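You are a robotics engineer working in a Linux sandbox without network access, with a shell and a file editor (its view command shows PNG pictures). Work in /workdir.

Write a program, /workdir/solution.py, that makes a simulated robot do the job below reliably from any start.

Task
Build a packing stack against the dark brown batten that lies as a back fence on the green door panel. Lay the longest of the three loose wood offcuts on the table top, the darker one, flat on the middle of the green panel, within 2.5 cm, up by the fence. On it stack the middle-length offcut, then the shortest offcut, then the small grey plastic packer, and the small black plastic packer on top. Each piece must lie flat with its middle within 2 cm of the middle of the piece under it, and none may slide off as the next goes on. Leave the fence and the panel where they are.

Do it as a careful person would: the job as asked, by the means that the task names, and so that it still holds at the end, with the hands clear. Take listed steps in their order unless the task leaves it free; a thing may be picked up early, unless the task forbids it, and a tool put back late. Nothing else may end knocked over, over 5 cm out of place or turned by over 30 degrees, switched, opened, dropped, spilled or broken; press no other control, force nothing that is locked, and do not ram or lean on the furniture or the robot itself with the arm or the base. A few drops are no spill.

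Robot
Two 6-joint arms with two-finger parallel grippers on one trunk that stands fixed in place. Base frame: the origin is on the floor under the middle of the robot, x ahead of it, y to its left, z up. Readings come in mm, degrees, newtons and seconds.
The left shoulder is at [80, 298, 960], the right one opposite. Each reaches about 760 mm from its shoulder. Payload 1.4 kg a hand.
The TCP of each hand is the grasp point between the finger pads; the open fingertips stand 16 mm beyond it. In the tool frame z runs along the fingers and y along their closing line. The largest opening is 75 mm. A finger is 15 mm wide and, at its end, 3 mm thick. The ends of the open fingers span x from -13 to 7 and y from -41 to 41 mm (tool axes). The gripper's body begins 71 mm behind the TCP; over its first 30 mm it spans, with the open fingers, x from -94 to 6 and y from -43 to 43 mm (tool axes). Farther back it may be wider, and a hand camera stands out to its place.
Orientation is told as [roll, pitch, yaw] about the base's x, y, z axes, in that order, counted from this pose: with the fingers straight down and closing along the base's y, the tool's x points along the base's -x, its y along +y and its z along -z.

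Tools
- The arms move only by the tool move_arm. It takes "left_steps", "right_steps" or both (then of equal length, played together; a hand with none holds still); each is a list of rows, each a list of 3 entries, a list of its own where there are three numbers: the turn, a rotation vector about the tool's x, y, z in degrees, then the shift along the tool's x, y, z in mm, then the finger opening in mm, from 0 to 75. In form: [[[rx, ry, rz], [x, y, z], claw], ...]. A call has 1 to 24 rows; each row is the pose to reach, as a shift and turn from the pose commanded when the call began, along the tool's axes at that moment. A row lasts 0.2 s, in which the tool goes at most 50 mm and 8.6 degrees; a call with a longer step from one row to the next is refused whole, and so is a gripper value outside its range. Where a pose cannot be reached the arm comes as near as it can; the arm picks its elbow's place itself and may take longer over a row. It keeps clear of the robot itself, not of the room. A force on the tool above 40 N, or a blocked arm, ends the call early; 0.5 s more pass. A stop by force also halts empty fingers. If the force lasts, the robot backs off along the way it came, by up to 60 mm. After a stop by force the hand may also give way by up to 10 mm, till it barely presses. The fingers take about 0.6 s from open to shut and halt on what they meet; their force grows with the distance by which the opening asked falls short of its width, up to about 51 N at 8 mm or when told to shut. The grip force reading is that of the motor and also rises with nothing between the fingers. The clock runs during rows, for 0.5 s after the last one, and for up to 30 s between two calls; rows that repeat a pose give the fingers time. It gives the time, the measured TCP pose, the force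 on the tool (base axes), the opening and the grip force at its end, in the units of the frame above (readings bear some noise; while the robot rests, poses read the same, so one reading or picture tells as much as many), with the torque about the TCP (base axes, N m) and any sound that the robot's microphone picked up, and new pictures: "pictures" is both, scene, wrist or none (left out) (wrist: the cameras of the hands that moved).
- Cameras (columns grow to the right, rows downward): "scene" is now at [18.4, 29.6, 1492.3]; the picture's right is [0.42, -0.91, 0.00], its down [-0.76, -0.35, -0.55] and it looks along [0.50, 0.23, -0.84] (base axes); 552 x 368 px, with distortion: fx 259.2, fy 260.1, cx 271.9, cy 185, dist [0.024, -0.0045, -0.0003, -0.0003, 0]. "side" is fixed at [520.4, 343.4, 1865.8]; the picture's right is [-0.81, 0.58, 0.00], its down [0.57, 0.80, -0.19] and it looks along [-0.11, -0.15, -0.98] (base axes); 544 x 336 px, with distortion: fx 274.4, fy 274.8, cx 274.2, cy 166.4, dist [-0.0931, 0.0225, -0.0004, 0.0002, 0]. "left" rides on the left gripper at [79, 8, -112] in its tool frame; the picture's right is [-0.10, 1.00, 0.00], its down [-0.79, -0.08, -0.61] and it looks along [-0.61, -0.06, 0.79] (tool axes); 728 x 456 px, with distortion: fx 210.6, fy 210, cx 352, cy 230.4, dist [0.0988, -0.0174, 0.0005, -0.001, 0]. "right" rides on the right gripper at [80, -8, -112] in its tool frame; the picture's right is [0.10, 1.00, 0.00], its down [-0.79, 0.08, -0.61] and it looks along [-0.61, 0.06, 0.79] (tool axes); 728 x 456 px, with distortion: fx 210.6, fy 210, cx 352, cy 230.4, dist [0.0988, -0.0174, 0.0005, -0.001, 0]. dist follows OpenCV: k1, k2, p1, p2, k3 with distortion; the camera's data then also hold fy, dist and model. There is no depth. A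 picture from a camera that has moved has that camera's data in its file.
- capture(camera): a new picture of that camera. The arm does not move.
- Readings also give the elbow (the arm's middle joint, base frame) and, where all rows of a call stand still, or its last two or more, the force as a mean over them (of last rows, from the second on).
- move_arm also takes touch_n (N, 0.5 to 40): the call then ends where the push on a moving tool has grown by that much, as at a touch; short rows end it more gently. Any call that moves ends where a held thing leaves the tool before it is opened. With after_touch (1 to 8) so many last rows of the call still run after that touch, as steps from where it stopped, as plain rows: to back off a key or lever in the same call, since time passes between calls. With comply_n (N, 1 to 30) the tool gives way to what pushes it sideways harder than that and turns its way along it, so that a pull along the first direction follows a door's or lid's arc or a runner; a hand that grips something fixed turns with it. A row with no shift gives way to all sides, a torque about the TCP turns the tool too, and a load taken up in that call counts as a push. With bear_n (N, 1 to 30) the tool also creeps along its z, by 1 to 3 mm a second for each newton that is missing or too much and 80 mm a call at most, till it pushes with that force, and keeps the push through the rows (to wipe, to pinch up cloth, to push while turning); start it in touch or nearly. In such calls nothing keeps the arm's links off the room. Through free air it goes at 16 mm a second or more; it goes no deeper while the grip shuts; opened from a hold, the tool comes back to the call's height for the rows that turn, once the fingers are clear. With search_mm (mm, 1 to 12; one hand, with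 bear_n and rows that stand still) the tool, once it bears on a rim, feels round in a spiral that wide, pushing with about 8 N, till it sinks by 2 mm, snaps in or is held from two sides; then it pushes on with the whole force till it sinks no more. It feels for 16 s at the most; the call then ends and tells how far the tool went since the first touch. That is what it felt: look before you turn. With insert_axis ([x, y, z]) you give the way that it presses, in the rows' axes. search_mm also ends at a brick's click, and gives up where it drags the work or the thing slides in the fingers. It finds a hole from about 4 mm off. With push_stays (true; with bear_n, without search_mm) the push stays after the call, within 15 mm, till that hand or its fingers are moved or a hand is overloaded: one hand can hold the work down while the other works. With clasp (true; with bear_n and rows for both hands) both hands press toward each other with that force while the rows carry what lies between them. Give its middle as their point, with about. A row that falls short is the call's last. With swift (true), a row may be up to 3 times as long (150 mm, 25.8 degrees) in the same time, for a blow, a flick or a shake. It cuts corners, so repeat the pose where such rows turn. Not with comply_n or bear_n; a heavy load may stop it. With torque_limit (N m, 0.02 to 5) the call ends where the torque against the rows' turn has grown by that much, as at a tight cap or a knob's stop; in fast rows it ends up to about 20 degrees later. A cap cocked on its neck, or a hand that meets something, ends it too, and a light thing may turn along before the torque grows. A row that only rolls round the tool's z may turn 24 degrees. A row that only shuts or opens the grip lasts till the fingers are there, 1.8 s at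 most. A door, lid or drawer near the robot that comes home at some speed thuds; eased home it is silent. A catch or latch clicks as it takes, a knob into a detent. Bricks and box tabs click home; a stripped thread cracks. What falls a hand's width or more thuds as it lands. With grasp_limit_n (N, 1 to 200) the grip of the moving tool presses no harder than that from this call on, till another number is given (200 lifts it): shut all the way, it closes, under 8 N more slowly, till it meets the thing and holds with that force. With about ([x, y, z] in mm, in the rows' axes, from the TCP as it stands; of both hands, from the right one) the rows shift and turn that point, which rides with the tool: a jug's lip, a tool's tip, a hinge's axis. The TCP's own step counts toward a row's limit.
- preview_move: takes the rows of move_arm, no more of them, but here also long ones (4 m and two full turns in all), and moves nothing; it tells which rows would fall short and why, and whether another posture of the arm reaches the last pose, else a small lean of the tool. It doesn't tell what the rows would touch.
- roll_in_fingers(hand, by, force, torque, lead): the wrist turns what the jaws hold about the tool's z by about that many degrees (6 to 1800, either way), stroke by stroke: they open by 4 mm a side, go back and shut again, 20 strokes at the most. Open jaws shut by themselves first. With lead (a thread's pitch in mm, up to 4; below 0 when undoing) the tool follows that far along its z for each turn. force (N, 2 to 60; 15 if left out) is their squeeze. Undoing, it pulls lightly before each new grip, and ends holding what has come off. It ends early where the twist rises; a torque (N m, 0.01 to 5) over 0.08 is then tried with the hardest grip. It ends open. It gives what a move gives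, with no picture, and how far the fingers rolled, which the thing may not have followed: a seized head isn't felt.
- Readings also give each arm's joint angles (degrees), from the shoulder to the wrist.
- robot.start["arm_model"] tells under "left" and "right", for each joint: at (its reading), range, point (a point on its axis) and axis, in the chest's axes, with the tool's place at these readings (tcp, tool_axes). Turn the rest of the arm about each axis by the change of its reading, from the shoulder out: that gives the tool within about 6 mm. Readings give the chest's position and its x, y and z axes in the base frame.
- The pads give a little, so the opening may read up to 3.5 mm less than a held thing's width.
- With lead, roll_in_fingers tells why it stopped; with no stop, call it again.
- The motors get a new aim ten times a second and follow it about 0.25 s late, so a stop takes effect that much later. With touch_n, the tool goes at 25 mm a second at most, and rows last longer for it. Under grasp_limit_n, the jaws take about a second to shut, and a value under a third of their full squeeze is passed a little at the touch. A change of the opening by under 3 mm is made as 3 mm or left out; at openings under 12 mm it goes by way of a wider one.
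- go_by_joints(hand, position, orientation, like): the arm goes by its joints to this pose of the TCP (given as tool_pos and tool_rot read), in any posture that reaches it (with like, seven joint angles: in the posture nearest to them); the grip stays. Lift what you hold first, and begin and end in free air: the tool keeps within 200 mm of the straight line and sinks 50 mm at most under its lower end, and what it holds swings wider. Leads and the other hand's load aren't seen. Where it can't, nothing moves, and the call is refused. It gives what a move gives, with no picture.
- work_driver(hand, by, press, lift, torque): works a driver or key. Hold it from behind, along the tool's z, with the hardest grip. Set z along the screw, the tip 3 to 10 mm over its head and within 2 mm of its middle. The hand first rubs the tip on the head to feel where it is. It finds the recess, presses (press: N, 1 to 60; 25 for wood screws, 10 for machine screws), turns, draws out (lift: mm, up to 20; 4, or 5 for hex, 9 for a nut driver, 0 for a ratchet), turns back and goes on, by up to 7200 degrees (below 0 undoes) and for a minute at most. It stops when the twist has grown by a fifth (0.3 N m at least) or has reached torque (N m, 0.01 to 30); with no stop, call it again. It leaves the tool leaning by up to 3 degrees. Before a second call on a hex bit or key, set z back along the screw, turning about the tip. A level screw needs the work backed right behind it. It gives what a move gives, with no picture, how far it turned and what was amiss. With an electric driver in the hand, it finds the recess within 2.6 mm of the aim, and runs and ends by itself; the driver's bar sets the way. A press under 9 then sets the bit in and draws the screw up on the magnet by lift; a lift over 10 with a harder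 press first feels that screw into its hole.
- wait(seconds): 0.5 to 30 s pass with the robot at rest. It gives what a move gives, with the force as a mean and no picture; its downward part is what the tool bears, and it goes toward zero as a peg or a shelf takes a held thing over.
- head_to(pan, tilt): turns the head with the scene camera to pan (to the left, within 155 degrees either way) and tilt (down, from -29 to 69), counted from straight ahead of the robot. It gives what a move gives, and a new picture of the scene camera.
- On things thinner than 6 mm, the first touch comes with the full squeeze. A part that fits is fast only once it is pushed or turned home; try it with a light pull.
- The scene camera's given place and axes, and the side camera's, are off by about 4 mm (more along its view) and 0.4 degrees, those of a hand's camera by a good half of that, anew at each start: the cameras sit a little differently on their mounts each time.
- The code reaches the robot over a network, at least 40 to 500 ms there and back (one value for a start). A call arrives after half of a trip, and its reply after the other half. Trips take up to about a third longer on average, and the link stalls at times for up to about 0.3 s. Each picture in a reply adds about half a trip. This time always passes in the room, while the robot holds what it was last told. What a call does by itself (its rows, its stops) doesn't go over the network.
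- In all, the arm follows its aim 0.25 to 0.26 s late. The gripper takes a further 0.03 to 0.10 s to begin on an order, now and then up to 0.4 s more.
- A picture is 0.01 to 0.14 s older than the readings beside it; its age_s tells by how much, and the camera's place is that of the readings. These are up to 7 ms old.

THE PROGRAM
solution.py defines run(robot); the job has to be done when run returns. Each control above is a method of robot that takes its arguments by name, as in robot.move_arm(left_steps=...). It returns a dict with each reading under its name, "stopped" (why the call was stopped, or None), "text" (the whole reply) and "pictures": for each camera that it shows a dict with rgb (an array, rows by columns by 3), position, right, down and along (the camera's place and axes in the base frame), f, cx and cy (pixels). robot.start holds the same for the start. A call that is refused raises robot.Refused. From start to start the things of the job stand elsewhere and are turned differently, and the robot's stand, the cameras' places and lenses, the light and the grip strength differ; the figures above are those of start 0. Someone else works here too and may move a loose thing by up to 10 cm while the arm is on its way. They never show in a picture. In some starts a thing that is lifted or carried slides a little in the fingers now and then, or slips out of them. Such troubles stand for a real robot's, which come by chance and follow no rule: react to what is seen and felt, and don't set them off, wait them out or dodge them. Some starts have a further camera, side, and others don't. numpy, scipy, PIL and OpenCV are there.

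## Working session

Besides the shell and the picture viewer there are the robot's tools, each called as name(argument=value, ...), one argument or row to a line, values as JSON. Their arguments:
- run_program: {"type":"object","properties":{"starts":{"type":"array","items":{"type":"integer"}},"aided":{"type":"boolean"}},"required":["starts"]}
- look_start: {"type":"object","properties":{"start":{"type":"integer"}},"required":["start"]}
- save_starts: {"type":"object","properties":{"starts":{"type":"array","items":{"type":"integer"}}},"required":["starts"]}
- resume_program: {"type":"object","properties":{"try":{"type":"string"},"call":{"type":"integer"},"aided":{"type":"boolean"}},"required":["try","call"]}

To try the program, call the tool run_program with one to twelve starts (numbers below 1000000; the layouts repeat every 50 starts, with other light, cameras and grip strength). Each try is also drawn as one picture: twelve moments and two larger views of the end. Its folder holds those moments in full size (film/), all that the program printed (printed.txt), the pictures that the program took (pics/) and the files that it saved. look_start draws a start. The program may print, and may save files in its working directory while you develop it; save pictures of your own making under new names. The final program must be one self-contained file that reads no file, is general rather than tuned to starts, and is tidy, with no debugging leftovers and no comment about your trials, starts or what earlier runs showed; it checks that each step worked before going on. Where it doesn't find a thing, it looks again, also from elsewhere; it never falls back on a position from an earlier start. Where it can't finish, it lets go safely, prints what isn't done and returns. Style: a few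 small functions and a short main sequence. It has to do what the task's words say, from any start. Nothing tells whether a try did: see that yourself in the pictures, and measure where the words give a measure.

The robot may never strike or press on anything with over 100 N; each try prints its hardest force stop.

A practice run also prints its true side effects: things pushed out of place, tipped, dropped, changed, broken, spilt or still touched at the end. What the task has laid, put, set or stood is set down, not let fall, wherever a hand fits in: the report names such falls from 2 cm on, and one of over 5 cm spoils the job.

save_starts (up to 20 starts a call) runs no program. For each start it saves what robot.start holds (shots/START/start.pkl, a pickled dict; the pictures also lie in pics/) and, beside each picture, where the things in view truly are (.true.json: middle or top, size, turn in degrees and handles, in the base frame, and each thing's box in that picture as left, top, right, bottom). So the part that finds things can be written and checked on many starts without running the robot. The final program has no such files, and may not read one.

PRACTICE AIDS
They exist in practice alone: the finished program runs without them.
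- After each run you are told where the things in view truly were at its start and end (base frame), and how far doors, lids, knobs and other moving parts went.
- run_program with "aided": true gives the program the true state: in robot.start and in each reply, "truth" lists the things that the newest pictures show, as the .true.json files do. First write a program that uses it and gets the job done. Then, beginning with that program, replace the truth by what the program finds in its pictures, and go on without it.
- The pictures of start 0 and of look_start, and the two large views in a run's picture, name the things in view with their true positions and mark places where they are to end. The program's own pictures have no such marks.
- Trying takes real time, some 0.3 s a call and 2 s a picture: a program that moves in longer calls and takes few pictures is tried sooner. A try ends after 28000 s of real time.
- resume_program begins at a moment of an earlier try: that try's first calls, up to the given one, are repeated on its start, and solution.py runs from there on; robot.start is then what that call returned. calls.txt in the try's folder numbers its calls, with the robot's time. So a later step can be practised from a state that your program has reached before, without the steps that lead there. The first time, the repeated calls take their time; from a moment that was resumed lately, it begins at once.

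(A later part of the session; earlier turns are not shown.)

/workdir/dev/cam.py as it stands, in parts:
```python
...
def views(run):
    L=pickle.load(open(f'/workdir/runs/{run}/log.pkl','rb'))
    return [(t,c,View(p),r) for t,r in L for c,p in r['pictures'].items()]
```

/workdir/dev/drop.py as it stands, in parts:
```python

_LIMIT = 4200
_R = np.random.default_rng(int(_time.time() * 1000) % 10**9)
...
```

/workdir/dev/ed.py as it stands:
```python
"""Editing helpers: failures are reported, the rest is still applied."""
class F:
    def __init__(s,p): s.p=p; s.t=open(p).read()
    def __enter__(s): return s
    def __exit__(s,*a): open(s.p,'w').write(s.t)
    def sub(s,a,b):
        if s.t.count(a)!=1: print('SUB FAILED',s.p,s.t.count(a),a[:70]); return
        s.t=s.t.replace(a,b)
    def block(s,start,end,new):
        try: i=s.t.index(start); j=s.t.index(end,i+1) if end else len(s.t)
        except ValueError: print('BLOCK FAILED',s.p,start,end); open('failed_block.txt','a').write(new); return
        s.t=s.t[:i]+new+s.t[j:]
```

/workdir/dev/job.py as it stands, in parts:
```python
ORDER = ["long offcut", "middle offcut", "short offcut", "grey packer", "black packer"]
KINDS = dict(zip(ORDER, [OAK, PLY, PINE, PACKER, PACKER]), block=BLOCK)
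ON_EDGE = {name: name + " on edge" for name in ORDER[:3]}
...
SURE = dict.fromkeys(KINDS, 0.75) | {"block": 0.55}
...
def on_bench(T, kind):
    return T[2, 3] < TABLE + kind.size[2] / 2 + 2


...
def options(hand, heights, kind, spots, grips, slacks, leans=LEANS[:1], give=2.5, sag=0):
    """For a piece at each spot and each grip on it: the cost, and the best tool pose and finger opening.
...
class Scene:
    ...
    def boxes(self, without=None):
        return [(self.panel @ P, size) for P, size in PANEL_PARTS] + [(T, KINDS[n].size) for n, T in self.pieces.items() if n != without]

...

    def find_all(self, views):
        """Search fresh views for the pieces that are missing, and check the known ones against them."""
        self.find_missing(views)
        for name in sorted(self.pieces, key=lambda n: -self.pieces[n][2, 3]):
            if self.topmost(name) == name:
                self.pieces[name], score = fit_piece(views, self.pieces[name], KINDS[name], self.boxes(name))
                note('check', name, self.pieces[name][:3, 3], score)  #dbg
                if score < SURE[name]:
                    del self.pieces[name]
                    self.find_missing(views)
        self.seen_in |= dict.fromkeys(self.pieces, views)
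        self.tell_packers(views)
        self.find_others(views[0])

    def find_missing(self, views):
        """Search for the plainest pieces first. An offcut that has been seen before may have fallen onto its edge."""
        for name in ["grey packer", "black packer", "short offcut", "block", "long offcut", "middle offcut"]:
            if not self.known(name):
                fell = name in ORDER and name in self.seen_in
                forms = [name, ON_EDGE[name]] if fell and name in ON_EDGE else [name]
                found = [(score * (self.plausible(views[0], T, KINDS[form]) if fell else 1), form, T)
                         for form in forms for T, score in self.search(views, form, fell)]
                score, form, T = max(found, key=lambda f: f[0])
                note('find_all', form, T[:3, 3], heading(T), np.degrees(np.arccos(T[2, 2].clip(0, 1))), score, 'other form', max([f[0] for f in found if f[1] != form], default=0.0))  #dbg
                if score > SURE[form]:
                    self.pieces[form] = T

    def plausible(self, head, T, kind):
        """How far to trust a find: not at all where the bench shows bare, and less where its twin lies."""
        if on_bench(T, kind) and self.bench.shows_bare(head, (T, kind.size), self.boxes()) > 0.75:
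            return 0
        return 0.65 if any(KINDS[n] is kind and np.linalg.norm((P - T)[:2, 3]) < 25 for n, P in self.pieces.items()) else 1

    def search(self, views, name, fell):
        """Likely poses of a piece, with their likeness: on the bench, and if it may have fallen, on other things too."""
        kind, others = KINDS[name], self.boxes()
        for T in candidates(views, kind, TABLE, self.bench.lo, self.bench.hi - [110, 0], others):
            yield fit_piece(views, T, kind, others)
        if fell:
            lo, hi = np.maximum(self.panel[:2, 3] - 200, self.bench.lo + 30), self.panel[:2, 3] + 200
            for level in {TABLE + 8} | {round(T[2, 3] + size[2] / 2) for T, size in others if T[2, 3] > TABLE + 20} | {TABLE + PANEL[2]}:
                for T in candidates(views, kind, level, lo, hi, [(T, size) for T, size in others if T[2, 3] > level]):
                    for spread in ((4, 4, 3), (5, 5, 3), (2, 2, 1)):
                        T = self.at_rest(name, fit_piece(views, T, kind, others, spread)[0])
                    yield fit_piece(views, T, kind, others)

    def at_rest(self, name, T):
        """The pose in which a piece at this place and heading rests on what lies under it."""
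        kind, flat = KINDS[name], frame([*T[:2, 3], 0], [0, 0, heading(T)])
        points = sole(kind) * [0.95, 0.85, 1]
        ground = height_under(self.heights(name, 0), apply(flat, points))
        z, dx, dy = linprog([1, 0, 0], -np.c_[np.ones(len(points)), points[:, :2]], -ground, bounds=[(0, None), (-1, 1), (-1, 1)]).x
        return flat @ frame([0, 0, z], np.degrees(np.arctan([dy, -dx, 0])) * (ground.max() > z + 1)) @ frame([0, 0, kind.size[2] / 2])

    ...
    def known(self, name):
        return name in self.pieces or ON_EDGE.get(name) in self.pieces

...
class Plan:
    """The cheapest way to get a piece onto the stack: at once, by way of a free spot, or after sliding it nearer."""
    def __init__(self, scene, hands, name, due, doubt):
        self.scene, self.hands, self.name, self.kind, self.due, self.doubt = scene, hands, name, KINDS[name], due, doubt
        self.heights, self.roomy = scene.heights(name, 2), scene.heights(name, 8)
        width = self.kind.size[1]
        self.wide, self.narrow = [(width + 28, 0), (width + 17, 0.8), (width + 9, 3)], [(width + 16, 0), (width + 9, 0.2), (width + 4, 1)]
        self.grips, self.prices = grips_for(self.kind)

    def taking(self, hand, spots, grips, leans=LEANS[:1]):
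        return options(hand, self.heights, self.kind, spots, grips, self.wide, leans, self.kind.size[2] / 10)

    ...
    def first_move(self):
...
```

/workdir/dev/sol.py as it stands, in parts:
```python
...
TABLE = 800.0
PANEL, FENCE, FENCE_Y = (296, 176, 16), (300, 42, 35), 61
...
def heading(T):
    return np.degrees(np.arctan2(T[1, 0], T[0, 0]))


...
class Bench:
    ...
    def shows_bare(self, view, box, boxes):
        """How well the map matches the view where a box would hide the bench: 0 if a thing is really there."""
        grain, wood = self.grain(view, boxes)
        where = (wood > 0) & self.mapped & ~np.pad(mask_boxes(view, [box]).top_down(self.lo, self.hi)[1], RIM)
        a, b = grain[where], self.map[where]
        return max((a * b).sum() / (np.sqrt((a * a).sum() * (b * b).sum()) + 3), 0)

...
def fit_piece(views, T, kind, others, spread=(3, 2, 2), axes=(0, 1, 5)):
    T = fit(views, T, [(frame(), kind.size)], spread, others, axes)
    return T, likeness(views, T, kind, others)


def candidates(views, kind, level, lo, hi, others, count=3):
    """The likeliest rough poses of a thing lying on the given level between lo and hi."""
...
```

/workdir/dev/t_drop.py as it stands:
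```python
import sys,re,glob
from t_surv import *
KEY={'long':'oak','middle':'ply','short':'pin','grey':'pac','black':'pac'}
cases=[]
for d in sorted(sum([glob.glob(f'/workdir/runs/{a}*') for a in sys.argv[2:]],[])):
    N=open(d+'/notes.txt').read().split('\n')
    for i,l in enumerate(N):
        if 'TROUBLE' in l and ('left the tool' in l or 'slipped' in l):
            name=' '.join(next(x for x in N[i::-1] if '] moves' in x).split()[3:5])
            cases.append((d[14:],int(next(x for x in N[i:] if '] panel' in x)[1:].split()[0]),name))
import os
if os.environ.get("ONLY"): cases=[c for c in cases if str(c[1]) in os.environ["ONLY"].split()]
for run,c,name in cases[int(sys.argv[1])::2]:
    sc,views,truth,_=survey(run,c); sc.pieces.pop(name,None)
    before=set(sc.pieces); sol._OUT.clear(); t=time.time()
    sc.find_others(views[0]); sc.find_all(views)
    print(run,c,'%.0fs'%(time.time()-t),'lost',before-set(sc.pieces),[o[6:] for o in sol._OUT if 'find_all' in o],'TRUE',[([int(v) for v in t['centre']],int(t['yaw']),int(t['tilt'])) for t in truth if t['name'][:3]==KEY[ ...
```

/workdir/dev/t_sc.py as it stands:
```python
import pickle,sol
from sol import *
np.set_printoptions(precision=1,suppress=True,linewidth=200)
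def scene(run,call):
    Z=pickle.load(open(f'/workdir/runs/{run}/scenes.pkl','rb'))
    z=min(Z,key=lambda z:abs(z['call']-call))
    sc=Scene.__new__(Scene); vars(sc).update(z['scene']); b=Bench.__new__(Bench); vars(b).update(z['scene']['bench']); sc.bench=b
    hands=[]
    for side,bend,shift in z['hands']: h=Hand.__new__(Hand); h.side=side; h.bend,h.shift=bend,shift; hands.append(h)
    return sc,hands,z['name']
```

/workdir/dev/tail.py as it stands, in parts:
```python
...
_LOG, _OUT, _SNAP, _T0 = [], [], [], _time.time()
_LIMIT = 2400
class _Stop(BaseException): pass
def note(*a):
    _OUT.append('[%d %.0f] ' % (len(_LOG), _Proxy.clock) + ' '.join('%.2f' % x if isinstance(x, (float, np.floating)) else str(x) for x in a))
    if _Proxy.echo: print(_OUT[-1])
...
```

```bash
cd /workdir/dev; export OMP_NUM_THREADS=1 OPENBLAS_NUM_THREADS=1
cat > e.py <<'EOF'
from ed import F
with F('job.py') as s:
    s.block('''    def find_missing(self, views):''','''    def at_rest(''','''    def find_missing(self, views):
        """Search for the pieces that are missing, the plainest to see first."""
        for name in ["grey packer", "black packer", "short offcut", "block", "long offcut", "middle offcut"]:
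            if not self.known(name):
                score, form, T = self.search(views, name)
                note('find_all', form, T[:3, 3], heading(T), np.degrees(np.arccos(T[2, 2].clip(0, 1))), score)  #dbg
                if score > SURE[form]:
                    self.pieces[form] = T

    def search(self, views, name):
        """The likeness, form and pose of the best match. A piece that was seen before may have fallen onto something, or onto its edge."""
        fell, found = name in ORDER and name in self.seen_in, []
        tops = {TABLE + 8, TABLE + PANEL[2]} | {round(T[2, 3] + size[2] / 2) for T, size in self.boxes() if T[2, 3] > TABLE + 20}
        for form in [name, ON_EDGE[name]] if fell and name in ON_EDGE else [name]:
            for level in [TABLE] + sorted(tops) * fell:
                found += [(score * (self.trust(views[0], T, KINDS[form]) if fell else 1), form, T) for T, score in self.matches(views, form, level)]
                best = max(found, key=lambda f: f[0])
                if best[0] > 1.2:
                    return best
        return best

    def matches(self, views, name, level):
        """Likely poses of a piece on a level, with their likeness: anywhere on the bench, or higher up near the panel."""
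        kind, others, middle = KINDS[name], self.boxes(), self.panel[:2, 3]
        lo, hi = (self.bench.lo, self.bench.hi - [110, 0]) if level == TABLE else (np.maximum(middle - 200, self.bench.lo + 30), middle + 200)
        for T in candidates(views, kind, level, lo, hi, [box for box in others if box[0][2, 3] > level]):
            for spread in ((4, 4, 3), (5, 5, 3), (2, 2, 1)) * (level > TABLE):
                T = self.at_rest(name, fit_piece(views, T, kind, others, spread)[0])
            yield fit_piece(views, T, kind, others)

    def trust(self, head, T, kind):
        """How far to trust a match: not at all where the bench shows bare, and less where the piece's twin lies."""
        if on_bench(T, kind) and self.bench.shows_bare(head, (T, kind.size), self.boxes()) > 0.75:
            return 0
        return 0.65 if any(KINDS[n] is kind and np.linalg.norm((P - T)[:2, 3]) < 25 for n, P in self.pieces.items()) else 1

''')
    s.sub('''        return options(hand, self.heights, self.kind, spots, grips, self.wide,''','''        return options(hand, self.tight, self.kind, spots, grips, self.wide,''')
    s.sub('''        width = self.kind.size[1]
        self.wide''','''        self.tight, width = self.heights + 4 * (self.heights > TABLE), self.kind.size[1]
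        self.wide''')
with F('tail.py') as s:
    s.sub('_LIMIT = 2400','_LIMIT = 7000')
EOF
python e.py && sh mk.sh; sed -i 's/_LIMIT = 4200/_LIMIT = 9000/' drop.py
cat > t_tmp.py <<'EOF'
from t_sc import *
import time
sc,hands,name=scene('022_start117',145); sc.bench.map=np.float32(sc.bench.map)
t=time.time(); p=Plan(sc,hands,name,True,0); m=p.first_move(); print(sol._OUT[-1],time.time()-t, m.end is not None and (m.end-sc.pieces[name])[:3,3])
EOF
python t_tmp.py; (python t_drop.py 0 017 > /tmp/d0.txt 2>&1 &  python t_drop.py 1 017 > /tmp/d1.txt 2>&1; wait); sort /tmp/d0.txt /tmp/d1.txt | sed 's/find_all //g; s/lost set() //; s/017_start//' | cut -c1-140
```

```text
[0 0] moves grey packer [(inf, 'left', False), (10.3, 'right', False), (9.4, 'left', True), (8.0, 'right', True)] 1.2295424938201904 [-38.6 -10.4   0. ]
Still running in the background as job /tmp/bash_jobs.1000/0a68679f3e8f (pid 8473).
```

```bash
J=/tmp/bash_jobs.1000/0a68679f3e8f; for i in $(seq 100); do [ -f $J/rc ] && break; sleep 5; done; cat $J/stdout $J/stderr
```

```text
[0 0] moves grey packer [(inf, 'left', False), (10.3, 'right', False), (9.4, 'left', True), (8.0, 'right', True)] 1.2295424938201904 [-38.6 -10.4   0. ]
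51 119 65s ['middle offcut on edge [323.7 -20.7 821. ] 91.03 0.00 1.24'] TRUE [([327, -17, 821], -89, 90)]
51 51 26s ['long offcut [404.4  -3.9 825.5] 96.70 0.00 1.30'] TRUE [([408, 0, 825], -84, 0)]
52 52 100s ['long offcut [429.3 -11.2 860.5] 21.61 0.00 1.19'] TRUE [([424, -12, 860], -159, 0)]
53 128 42s ['middle offcut [466.3 116.5 860.5] 19.04 0.00 1.49'] TRUE [([472, 116, 861], -161, 0)]
53 199 24s ['short offcut [474.6  -6.2 825.5] 9.63 0.00 1.34'] TRUE [([480, -6, 825], -170, 180)]
53 266 25s ['grey packer [477.8  -8.4 821. ] 31.98 0.00 1.44'] TRUE [([484, -8, 821], -148, 0), ([556, -296, 805], -90, 0)]
53 333 21s ['black packer [482.7  13.9 821. ] 25.99 0.00 1.46'] TRUE [([463, 69, 878], -179, 0), ([489, 14, 821], 26, 180)]
53 52 27s ['long offcut [480.3  35.5 825.5] -1.60 0.00 1.29'] TRUE [([486, 36, 825], 178, 180)]
55 122 26s ['middle offcut [418.5 -19.8 825.5] 31.46 0.00 1.67'] TRUE [([416, -30, 825], 31, 0)]
55 189 14s ['short offcut [ 481.9 -231.8  809.5] 25.05 0.00 1.64'] TRUE []
55 256 79s ['grey packer [803.3 -44.7 805. ] 69.93 0.00 1.14'] TRUE [([443, -146, 869], -152, 90), ([646, -260, 805], -90, 0)]
55 52 28s ['long offcut [411.7 -11.1 825.5] 163.54 0.00 1.28'] TRUE [([409, -21, 825], -16, 0)]
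57 126 110s ['middle offcut [510.7  39.4 831.4] 88.97 20.47 0.89'] TRUE [([513, 38, 833], -92, 17)]
57 292 25s ['short offcut [ 475.9 -151.3  825.5] 38.02 0.00 1.95'] TRUE [([480, -150, 825], 39, 180)]
57 357 20s ['grey packer [ 449.4 -144.2  821. ] 55.03 0.00 1.63'] TRUE [([453, -143, 821], -124, 0), ([612, -472, 805], -90, 0)]
57 55 106s ['long offcut [523.7  16.1 825.5] 49.30 0.00 1.11'] TRUE [([525, 17, 825], -130, 180)]
59 145 46s ['middle offcut [481.5  95.2 844.5] 76.69 0.00 2.03'] TRUE [([474, 93, 844], -103, 0)]
59 75 26s ['long offcut [473.   95.6 825.5] 79.82 0.00 1.73'] TRUE [([465, 93, 825], -100, 0)]
64 120 44s ['middle offcut [382.1 -97.7 844.5] 160.24 0.00 1.73'] TRUE [([377, -96, 844], 161, 0)]
64 52 104s ['long offcut [408.2  56.  809.5] 144.61 0.00 1.16'] TRUE [([403, 58, 809], -35, 180)]
73 132 99s ['middle offcut on edge [ 444.9 -108.   856. ] 131.50 0.00 1.50'] TRUE [([442, -112, 856], -49, 90)]
73 60 106s ['long offcut [436.   29.5 847.7] 21.72 22.45 0.97'] TRUE [([434, 24, 848], -159, 24)]
```

```bash
cd /workdir/dev; cat /tmp/bash_jobs.1000/0a68679f3e8f/stdout | tail -30; wc -l see.py move.py job.py tail.py; cat mk.sh; ls /workdir
```

```text
[0 0] moves grey packer [(inf, 'left', False), (10.3, 'right', False), (9.4, 'left', True), (8.0, 'right', True)] 1.2295424938201904 [-38.6 -10.4   0. ]
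51 119 65s ['middle offcut on edge [323.7 -20.7 821. ] 91.03 0.00 1.24'] TRUE [([327, -17, 821], -89, 90)]
51 51 26s ['long offcut [404.4  -3.9 825.5] 96.70 0.00 1.30'] TRUE [([408, 0, 825], -84, 0)]
52 52 100s ['long offcut [429.3 -11.2 860.5] 21.61 0.00 1.19'] TRUE [([424, -12, 860], -159, 0)]
53 128 42s ['middle offcut [466.3 116.5 860.5] 19.04 0.00 1.49'] TRUE [([472, 116, 861], -161, 0)]
53 199 24s ['short offcut [474.6  -6.2 825.5] 9.63 0.00 1.34'] TRUE [([480, -6, 825], -170, 180)]
53 266 25s ['grey packer [477.8  -8.4 821. ] 31.98 0.00 1.44'] TRUE [([484, -8, 821], -148, 0), ([556, -296, 805], -90, 0)]
53 333 21s ['black packer [482.7  13.9 821. ] 25.99 0.00 1.46'] TRUE [([463, 69, 878], -179, 0), ([489, 14, 821], 26, 180)]
53 52 27s ['long offcut [480.3  35.5 825.5] -1.60 0.00 1.29'] TRUE [([486, 36, 825], 178, 180)]
55 122 26s ['middle offcut [418.5 -19.8 825.5] 31.46 0.00 1.67'] TRUE [([416, -30, 825], 31, 0)]
55 189 14s ['short offcut [ 481.9 -231.8  809.5] 25.05 0.00 1.64'] TRUE []
55 256 79s ['grey packer [803.3 -44.7 805. ] 69.93 0.00 1.14'] TRUE [([443, -146, 869], -152, 90), ([646, -260, 805], -90, 0)]
55 52 28s ['long offcut [411.7 -11.1 825.5] 163.54 0.00 1.28'] TRUE [([409, -21, 825], -16, 0)]
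57 126 110s ['middle offcut [510.7  39.4 831.4] 88.97 20.47 0.89'] TRUE [([513, 38, 833], -92, 17)]
57 292 25s ['short offcut [ 475.9 -151.3  825.5] 38.02 0.00 1.95'] TRUE [([480, -150, 825], 39, 180)]
57 357 20s ['grey packer [ 449.4 -144.2  821. ] 55.03 0.00 1.63'] TRUE [([453, -143, 821], -124, 0), ([612, -472, 805], -90, 0)]
57 55 106s ['long offcut [523.7  16.1 825.5] 49.30 0.00 1.11'] TRUE [([525, 17, 825], -130, 180)]
59 145 46s ['middle offcut [481.5  95.2 844.5] 76.69 0.00 2.03'] TRUE [([474, 93, 844], -103, 0)]
59 75 26s ['long offcut [473.   95.6 825.5] 79.82 0.00 1.73'] TRUE [([465, 93, 825], -100, 0)]
64 120 44s ['middle offcut [382.1 -97.7 844.5] 160.24 0.00 1.73'] TRUE [([377, -96, 844], 161, 0)]
64 52 104s ['long offcut [408.2  56.  809.5] 144.61 0.00 1.16'] TRUE [([403, 58, 809], -35, 180)]
73 132 99s ['middle offcut on edge [ 444.9 -108.   856. ] 131.50 0.00 1.50'] TRUE [([442, -112, 856], -49, 90)]
73 60 106s ['long offcut [436.   29.5 847.7] 21.72 22.45 0.97'] TRUE [([434, 24, 848], -159, 24)]
  355 see.py
  168 move.py
  615 job.py
   45 tail.py
 1183 total
cd /workdir/dev && cat see.py move.py job.py tail.py > ../solution.py && cp ../solution.py sol.py
dev
pics
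runs
shots
solution.py
start0
v
```

```bash
cd /workdir/dev; cat see.py
```

```text
import copy
from collections import Counter, namedtuple

import cv2
import numpy as np
from scipy.ndimage import map_coordinates, maximum_filter1d, uniform_filter1d
from scipy.optimize import linprog
from scipy.spatial.transform import Rotation as Rot

TABLE = 800.0
PANEL, FENCE, FENCE_Y = (296, 176, 16), (300, 42, 35), 61
Kind = namedtuple("Kind", "size tint")
OAK, PLY, PINE = Kind((200, 42, 19), (-.35, .14, .11)), Kind((170, 42, 19), (-.06, .04, .05)), Kind((140, 42, 19), (.34, .01, -.02))
PACKER, BLOCK = Kind((74, 36, 10), (-.35, -.14, -.21)), Kind((102, 68, 30), (.22, .05, .11))
TINT = np.float32([[1 / 3, 1, 0], [1 / 3, -1, 1], [1 / 3, 0, -1]])
RES, RIM = 2.0, 30
BENCH = (650, 1250)
FINGER_EDGES = [((-6.5, 37.5, 11.5), (-25.5, 37.5, -10.5)), ((3.5, 43.3, 11.5), (3.5, 45.7, -4.5)), ((3.5, 46.5, -7.5), (3.5, 56, -31.5))]
RNG = np.random.default_rng(0)


class Trouble(Exception):
    """A step did not go as meant; the job goes on from a fresh look."""


def frame(shift=(0, 0, 0), turn=(0, 0, 0)):
    """A rigid transform from a shift (mm) and a rotation vector (degrees); both may be arrays of them."""
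    shift, turn = np.broadcast_arrays(np.asarray(shift, float), np.asarray(turn, float))
    T = np.zeros(shift.shape[:-1] + (4, 4))
    T[..., :3, :3] = Rot.from_rotvec(turn.reshape(-1, 3), degrees=True).as_matrix().reshape(shift.shape + (3,))
    T[..., :3, 3], T[..., 3, 3] = shift, 1
    return T


def apply(T, points):
    return np.asarray(points, float) @ np.swapaxes(T[..., :3, :3], -1, -2) + (T[..., None, :3, 3] if T.ndim > 2 else T[:3, 3])


def heading(T):
    return np.degrees(np.arctan2(T[1, 0], T[0, 0]))


inv = np.linalg.inv


def climb(score, spread, n=240, rounds=10):
    """Maximise a vectorised score around zero by the cross-entropy method."""
    mean, cov = np.zeros(len(spread)), np.diag(np.square(spread, dtype=float))
    best = mean
    for _ in range(rounds):
        x = RNG.multivariate_normal(mean, cov, n)
        x[0] = best
        s = score(x)
        elite = x[np.argsort(-s)[:n // 12]]
        best, step, mean = elite[0], elite - mean, elite.mean(0)
        cov = 0.25 * cov + 0.52 * np.cov(elite.T) + 0.23 * step.T @ step / len(elite)
    return best, s.max()


class View:
    def __init__(self, picture):
        self.T = frame(picture["position"])
        self.T[:3, :3] = Rot.from_matrix(np.transpose([picture[k] for k in ("right", "down", "along")])).as_matrix()
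        self.f = np.array([picture["f"], picture.get("fy", picture["f"])])
        self.c = np.array([picture["cx"], picture["cy"]])
        self.dist = np.array(picture.get("dist", np.zeros(5)), float)
        self.rgb = np.ascontiguousarray(picture["rgb"])
        self.log = np.log(cv2.GaussianBlur(self.rgb.astype(np.float32), (0, 0), 0.7) + 12)
        self.clear, self.placed = np.pad(np.ones(np.subtract(self.rgb.shape[:2], 4), np.float32), 2), True

    def project(self, points):
        q = (points - self.T[:3, 3]) @ self.T[:3, :3]
        x, y = (q[..., k] / np.maximum(q[..., 2], 1e-3) for k in (0, 1))
        r = np.minimum(x * x + y * y, 3.5)
        k1, k2, p1, p2, k3 = self.dist
        g = 1 + r * (k1 + r * (k2 + r * k3))
        uv = np.stack([x * g + 2 * p1 * x * y + p2 * (r + 2 * x * x), y * g + p1 * (r + 2 * y * y) + 2 * p2 * x * y], -1)
        return np.where(r[..., None] < 3.5, uv * self.f + self.c, -99).astype(np.float32)

    def at(self, image, uv):
        """The image's values at an array of pixel places."""
        flat = uv.reshape(-1, uv.shape[-2], 2)
        return cv2.remap(image, flat, None, cv2.INTER_LINEAR, borderMode=cv2.BORDER_REPLICATE).reshape(uv.shape[:-1] + image.shape[2:])

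    def shows(self, points, boxes):
        """Which points are in the picture with neither the hand nor one of the boxes before them."""
        return (self.at(self.clear, self.project(points)) > 0.99) & ~hidden(points, self.T[:3, 3], boxes)

    def top_down(self, lo, hi, z=TABLE):
        """The plane at height z seen from above (rows along x), and where the view shows it."""
        x, y = np.meshgrid(np.arange(lo[0], hi[0], RES), np.arange(lo[1], hi[1], RES), indexing="ij")
        points = np.stack([x, y, np.full_like(x, z)], -1)
        uv = self.project(points)
        steep = np.linalg.norm(points - self.T[:3, 3], axis=-1) < 3 * (self.T[2, 3] - z)
        return self.at(self.log, uv), (self.at(self.clear, uv) > 0.99) & steep


def hull_mask(view, points, image, grow=3):
    uv = view.project(points).reshape(-1, 2)
    uv = uv[uv[:, 0] != -99]
    if len(uv) > 2:
        hull = cv2.convexHull(np.rint(uv).astype(np.int32))
        cv2.fillConvexPoly(image, hull, 0)
        cv2.polylines(image, [hull], True, 0, 2 * grow)


def outline(size, count=24, inset=0.04):
    """Points along the twelve edges of a box: (edge, point, xyz)."""
    corners = np.array([[a, b, c] for a in (-.5, .5) for b in (-.5, .5) for c in (-.5, .5)]) * size
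    pairs = [(i, j) for i in range(8) for j in range(i) if i ^ j in (1, 2, 4)]
    t = np.linspace(inset, 1 - inset, count)[:, None]
    return np.array([corners[i] + t * (corners[j] - corners[i]) for i, j in pairs])


def hidden(points, eye, boxes):
    """Which points have one of the boxes, given as (pose, size), between them and the eye."""
    out = np.zeros(points.shape[:-1], bool)
    for T, size in boxes:
        a, e, half = apply(inv(T), points), apply(inv(T), eye), np.array(size) / 2 - 0.3
        near, far = np.sort([(half - a) / (e - a + 1e-9), (-half - a) / (e - a + 1e-9)], axis=0)
        out |= np.maximum(near.max(-1), 0) < np.minimum(far.min(-1), 1)
    return out


def edge_score(view, edges, weight):
    """Strength of the picture's steps across projected edges (candidate, edge, point, xyz), edge by edge."""
    uv = view.project(edges)
    along = np.gradient(uv, axis=-2)
    normal = along[..., ::-1] * np.float32([1, -1]) / (np.linalg.norm(along, axis=-1, keepdims=True) + 1e-6)
    step = (view.at(view.log, uv + normal) - view.at(view.log, uv - normal)) * weight[..., None]
    parts = step.reshape(step.shape[:-2] + (2, -1, 3)).sum(-2)
    count = weight.reshape(len(weight), 2, -1).sum(-1)
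    size = np.linalg.norm(parts, axis=-1) / (count + 1)
    return (np.log1p(size / 0.06) * count).sum(-1) / (weight.sum(-1) + 1e-6)


def align(views, T, model, spread, solids=(), axes=(0, 1, 5)):
    """Move a set of edges along the given axes of its frame till they lie on the pictures' edges."""
    terms = []
    for view in views:
        points = apply(T, model)
        uv = view.project(points)
        seen = view.shows(points, solids)
        length = (np.linalg.norm(np.diff(uv, axis=1), axis=-1) * (seen[:, 1:] & seen[:, :-1])).sum(1)
        keep = (seen.sum(1) > 5) & (length > 4)
        if keep.any():
            terms.append((view, model[keep], np.float32(seen[keep]), np.sqrt(length[keep])))
    if not terms:
        return T

    def poses(x):
        step = np.zeros((len(x), 6))
        step[:, axes] = x
        return T @ frame(step[:, :3], step[:, 3:])

    def score(x):
        P = poses(x)
        total = sum(edge_score(view, apply(P, edges.reshape(-1, 3)).reshape((len(x),) + edges.shape), seen) @ weight
                    for view, edges, seen, weight in terms)
        return total / sum(term[3].sum() for term in terms) - 0.002 * ((x / spread) ** 2).sum(1)

    return poses(climb(score, spread)[0][None])[0]


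def fit(views, T, parts, spread, others=(), axes=(0, 1, 5)):
    """Fit a thing made of boxes to the pictures, first roughly, then finely."""
    model = np.concatenate([apply(P, outline(size)) for P, size in parts])
    for scale in (1.0, 0.3):
        T = align(views, T, model, scale * np.array(spread), [(T @ P, s) for P, s in parts] + list(others), axes)
    return T


PANEL_PARTS = [(frame(), PANEL), (frame([0, FENCE_Y, (PANEL[2] + FENCE[2]) / 2]), FENCE)]


def find_panel(view):
    """The panel is the greenish patch that comes nearest to its size; its fence is the darker long side."""
    lo, bare = np.array([130.0, -700]), np.array([PANEL[1] - FENCE[1], PANEL[0]])
    image = view.top_down(lo, [1000, 700], TABLE + PANEL[2])[0]
    green, patches = cv2.blur(image[..., 1] - image[..., 0], (3, 3)), []
    for least in np.arange(-0.2, 0.3, 0.03):
        mask = cv2.morphologyEx(np.uint8(green > least), cv2.MORPH_OPEN, np.ones((9, 9)))
        for rim in cv2.findContours(mask, cv2.RETR_LIST, cv2.CHAIN_APPROX_SIMPLE)[0]:
            box = cv2.minAreaRect(np.float32(rim[:, 0, ::-1] * RES + lo))
            patches.append((abs(np.sort(box[1]) / bare - 1).sum() + 2 - 2 * cv2.contourArea(rim) * RES ** 2 / (np.prod(box[1]) + 1), box))
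    misfit, (middle, sides, angle) = min(patches, default=(np.inf, [0, 0, 0]))
    note('panel misfit', misfit, min(m for m, b in patches if np.hypot(*np.subtract(b[0], middle)) > 100))  #dbg
    if misfit > 0.5:
        raise Trouble("the green panel is not in sight")
    angle += 90 * (sides[0] < sides[1])
    guesses = [frame([*middle, TABLE + PANEL[2] / 2], [0, 0, angle + turn]) @ frame([0, (PANEL[1] - min(sides)) / 2, 0]) for turn in (0, 180)]
    top = np.array([[x, FENCE_Y, PANEL[2] / 2 + FENCE[2]] for x in range(-130, 131, 10)])
    T = min(guesses, key=lambda G: np.median(view.at(view.log, view.project(apply(G, top)[None])).mean(-1)))
    return fit([view], T, PANEL_PARTS, [5, 5, 2])


def mask_boxes(view, boxes):
    """A copy of the view in which the boxes' silhouettes are marked as not clear."""
    view = copy.copy(view)
    view.clear = view.clear.copy()
    for T, size in boxes:
        hull_mask(view, apply(T, outline(size)), view.clear)
    return view


def mask_hand(view, tool, opening):
    """Mark the gripper's own fingers and body in a hand camera's view."""
    for side in (1, -1):
        tip = outline((14, 6, 1)) + [-1, side * (opening / 2 + 3), 15]
        root = outline((55, 26, 1)) + [-17, side * (opening / 2 + 12), -62]
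        hull_mask(view, apply(tool, [tip, root]), view.clear)
    hull_mask(view, apply(tool, outline((104, 100, 45)) + [-42, 0, -82]), view.clear)
    hull_mask(view, apply(tool, outline((70, 70, 90)) + [-40, 0, -135]), view.clear)


def find_bench(view, panel):
    """The bench top's far left corner, where the wood gives way to the two walls."""
    def drop(profile, first):
        return first + np.argmax(np.convolve(profile, np.repeat([-1, 1], 15), "same")[first:-30])

    lo = panel[:2, 3] - [60, 500]
    image = view.top_down(lo, lo + [800, 1400])[0]
    warm = image[..., 0] - image[..., 2]
    left = drop(np.median(warm[:120], axis=0), 350)
    return lo + RES * np.array([drop(np.percentile(warm[:, max(left - 380, 0):left - 220], 70, axis=1), 140), left])


class Bench:
    """The bench top: its bounds, and a map of its grain by which the hands' pictures are placed."""

    def __init__(self, head, panel):
        self.hi = find_bench(head, panel)
        self.lo = self.hi - BENCH
        self.total = self.weight = 0

    def grain(self, view, boxes):
        """The fine pattern of the bare wood in a view, from above, and where there is such wood."""
        image, shown = mask_boxes(view, boxes).top_down(self.lo, self.hi)
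        warm = cv2.blur(image[..., 0] - image[..., 2], (3, 3))
        if shown.sum() > 1000:
            self.warmth, self.lightness, self.colour = np.percentile(warm[shown], 75), np.median(image[shown]), np.median(image[shown], axis=0)
        wood, view.wood = np.uint8((warm > 0.6 * self.warmth) & (image.mean(-1) > self.lightness - 0.8)), self.colour
        wood = np.float32(cv2.erode(cv2.morphologyEx(wood, cv2.MORPH_CLOSE, np.ones((17, 17))), np.ones((3, 3))) * shown)
        view.other = shown & (wood == 0)
        pattern = np.dstack([image.mean(-1), 1.5 * (image[..., 0] - image[..., 2])]) * wood[..., None]
        fine, broad = (cv2.GaussianBlur(pattern, (0, 0), s) / (cv2.GaussianBlur(wood, (0, 0), s)[..., None] + 1e-3) for s in (0.9, 4))
        return (cv2.copyMakeBorder(a, *[RIM] * 4, cv2.BORDER_CONSTANT) for a in (np.tanh((fine - broad) * wood[..., None] / 0.04), wood))

    def learn(self, view, boxes):
        """Blend a placed view into the map; the nearer a spot was seen, the more it counts."""
        grain, wood = self.grain(view, boxes)
        x, y = np.indices(wood.shape) * RES + (self.lo - RIM * RES - view.T[:2, 3])[:, None, None]
        weight = np.float32(wood * 500 ** 2 / (x * x + y * y + (view.T[2, 3] - TABLE) ** 2))
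        self.total, self.weight = self.total + grain * weight[..., None], self.weight + weight
        self.map, self.mapped = self.total / (self.weight[..., None] + 1e-3), self.weight > 0

    def shows_bare(self, view, box, boxes):
        """How well the map matches the view where a box would hide the bench: 0 if a thing is really there."""
        grain, wood = self.grain(view, boxes)
        where = (wood > 0) & self.mapped & ~np.pad(mask_boxes(view, [box]).top_down(self.lo, self.hi)[1], RIM)
        a, b = grain[where], self.map[where]
        return max((a * b).sum() / (np.sqrt((a * a).sum() * (b * b).sum()) + 3), 0)

    def register(self, view, boxes, pivot, reach, spread, h=14):
        """Correct a view's pose so that patches of its grain match the map. Gives the mean match."""
        grain, wood = self.grain(view, boxes)
        both, g = cv2.blur(wood * self.mapped, (2 * h, 2 * h)), h + reach
        cells = g + h * np.argwhere(both[g:-g:h, g:-g:h] > 0.45)
        if len(cells) < 12:
            return 0.0
        match = [cv2.matchTemplate(self.map[i - g:i + g, j - g:j + g], grain[i - h:i + h, j - h:j + h], cv2.TM_CCOEFF_NORMED) for i, j in cells]
        match = np.array([cv2.resize(m, (49, 49), interpolation=cv2.INTER_CUBIC) for m in match]).clip(0) ** 2
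        points = np.c_[self.lo + RES * (cells - RIM - 0.5), np.full(len(cells), TABLE)]

        def change(x):
            return frame(pivot) @ frame(x[:3], x[3:]) @ frame(-pivot)

        def drift(x):
            eye, ends = apply(change(x), view.T[:3, 3]), apply(change(x), points)
            return (eye + (ends - eye) * (TABLE - eye[2]) / (ends - eye)[:, 2:] - points)[:, :2] / RES

        slope = np.array([drift(0.1 * e) * 10 for e in np.eye(6)])

        def score(x):
            rows, cols = np.einsum("ck,kpa->acp", x, slope) * 49 / (2 * reach + 1) + 24
            index = np.broadcast_to(np.arange(len(cells)), rows.shape)
            return map_coordinates(match, [index, rows, cols], order=1).sum(1) - 0.05 * ((x / spread) ** 2).sum(1)

        x, top = climb(score, spread, 60 * reach + 120, 12)
        view.T = change(x) @ view.T
        return top / len(cells)


def tint_match(view, colours, kind):
    """How well colours from a view, taken against the bench's own, suit a kind of thing: 0 to 1."""
    off = ((colours - view.wood) @ TINT - np.float32(kind.tint)) / np.float32([0.6 if kind is PACKER else 0.3, 0.09, 0.1])
    return np.exp(-0.5 * (off * off).sum(-1))


def scan(views, kind, level, lo, hi, yaws=np.arange(0, 180, 5)):
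    """Score every place and yaw of a thing's top face by its edges and colour; gives the best yaw and score per place."""
    maps = [view.top_down(lo, hi, level + kind.size[2]) for view in views]
    shape = maps[0][1].shape
    side = int(np.hypot(*shape))
    length, width = (2 * int(round(s / RES / 2)) for s in kind.size[:2])
    tint = sum(tint_match(view, image, kind) * shown for view, (image, shown) in zip(views, maps)) / (sum(m[1] for m in maps) + 1e-3)
    scores = []
    for yaw in yaws:
        M = cv2.getRotationMatrix2D((shape[1] / 2, shape[0] / 2), 90 - yaw, 1) + [[0, 0, (side - shape[1]) / 2], [0, 0, (side - shape[0]) / 2]]
        sums, counts = np.zeros((2, 2, side, side), np.float32)
        for image, shown in maps:
            image, shown = cv2.warpAffine(image, M, (side, side)), cv2.erode(cv2.warpAffine(np.float32(shown), M, (side, side)), np.ones((3, 3)))
            for k, (dx, dy, window) in enumerate([(0, 1, (length // 3 | 1, 1)), (1, 0, (1, width - 3))]):
                step = cv2.blur(cv2.Sobel(image, -1, dx, dy, ksize=1) * shown[..., None], window)
                sums[k] += np.log1p(np.sqrt((step * step) @ np.ones(3, np.float32)) / 0.06)
                counts[k] += cv2.blur(shown, window)
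        along, across = (sums + 0.1) / (counts + 0.3)
        along = cv2.dilate(along, np.ones((2, 1)))
        along = (along + np.roll(along, length // 3, 1) + np.roll(along, -(length // 3), 1)) / 3
        score = (np.roll(along, width // 2, 0) * np.roll(along, -width // 2, 0) * np.roll(across, length // 2, 1) * np.roll(across, -length // 2, 1)) ** 0.25
        score *= cv2.blur(cv2.warpAffine(np.float32(tint), M, (side, side)), (length - 3, width - 3))
        scores.append(cv2.warpAffine(score, M, shape[::-1], flags=cv2.WARP_INVERSE_MAP | cv2.INTER_LINEAR))
    return yaws[np.argmax(scores, 0)], np.max(scores, 0)


def likeness(views, T, kind, others=()):
    """How surely a thing lies at a pose: all four edges of its top have to show, round a face of its colour."""
    edges = outline(kind.size)
    edges = apply(T, edges[edges[:, :, 2].min(1) > 0])
    face = apply(T, [[[x, y, 0.5] for x in np.linspace(-0.44, 0.44, 16) for y in (-0.33, 0.33)]] * np.array(kind.size))
    sums, counts = np.zeros((2, 5))
    for view in views:
        near = (200 / np.linalg.norm(T[:3, 3] - view.T[:3, 3])) ** 0.5
        edge_seen, face_seen = (np.float32(view.shows(points, others)) for points in (edges, face))
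        values = np.r_[edge_score(view, edges[None], edge_seen)[0],
                       (tint_match(view, view.at(view.log, view.project(face)), kind) * face_seen).sum() / (face_seen.sum() + 1e-6)]
        weights = near * np.r_[edge_seen.mean(1), face_seen.mean()]
        sums, counts = sums + values * weights, counts + weights
    values = (sums + [0.05, 0.05, 0.05, 0.05, 0]) / (counts + 0.05)
    return values[:4].prod() ** 0.25 * values[4] ** 0.5


def fit_piece(views, T, kind, others, spread=(3, 2, 2), axes=(0, 1, 5)):
    T = fit(views, T, [(frame(), kind.size)], spread, others, axes)
    return T, likeness(views, T, kind, others)


def candidates(views, kind, level, lo, hi, others, count=3):
    """The likeliest rough poses of a thing lying on the given level between lo and hi."""
    pad = int(kind.size[0] / 2 / RES) + 5
    yaw, score = (a[pad:-pad, pad:-pad].copy() for a in scan([mask_boxes(v, others) for v in views], kind, level, lo - RES * pad, hi + RES * pad))
    for _ in range(count):
        i, j = np.unravel_index(score.argmax(), score.shape)
        yield frame([*(lo + RES * np.array([i, j])), level + kind.size[2] / 2], [0, 0, yaw[i, j]])
        cv2.circle(score, (int(j), int(i)), 9, 0, -1)
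```

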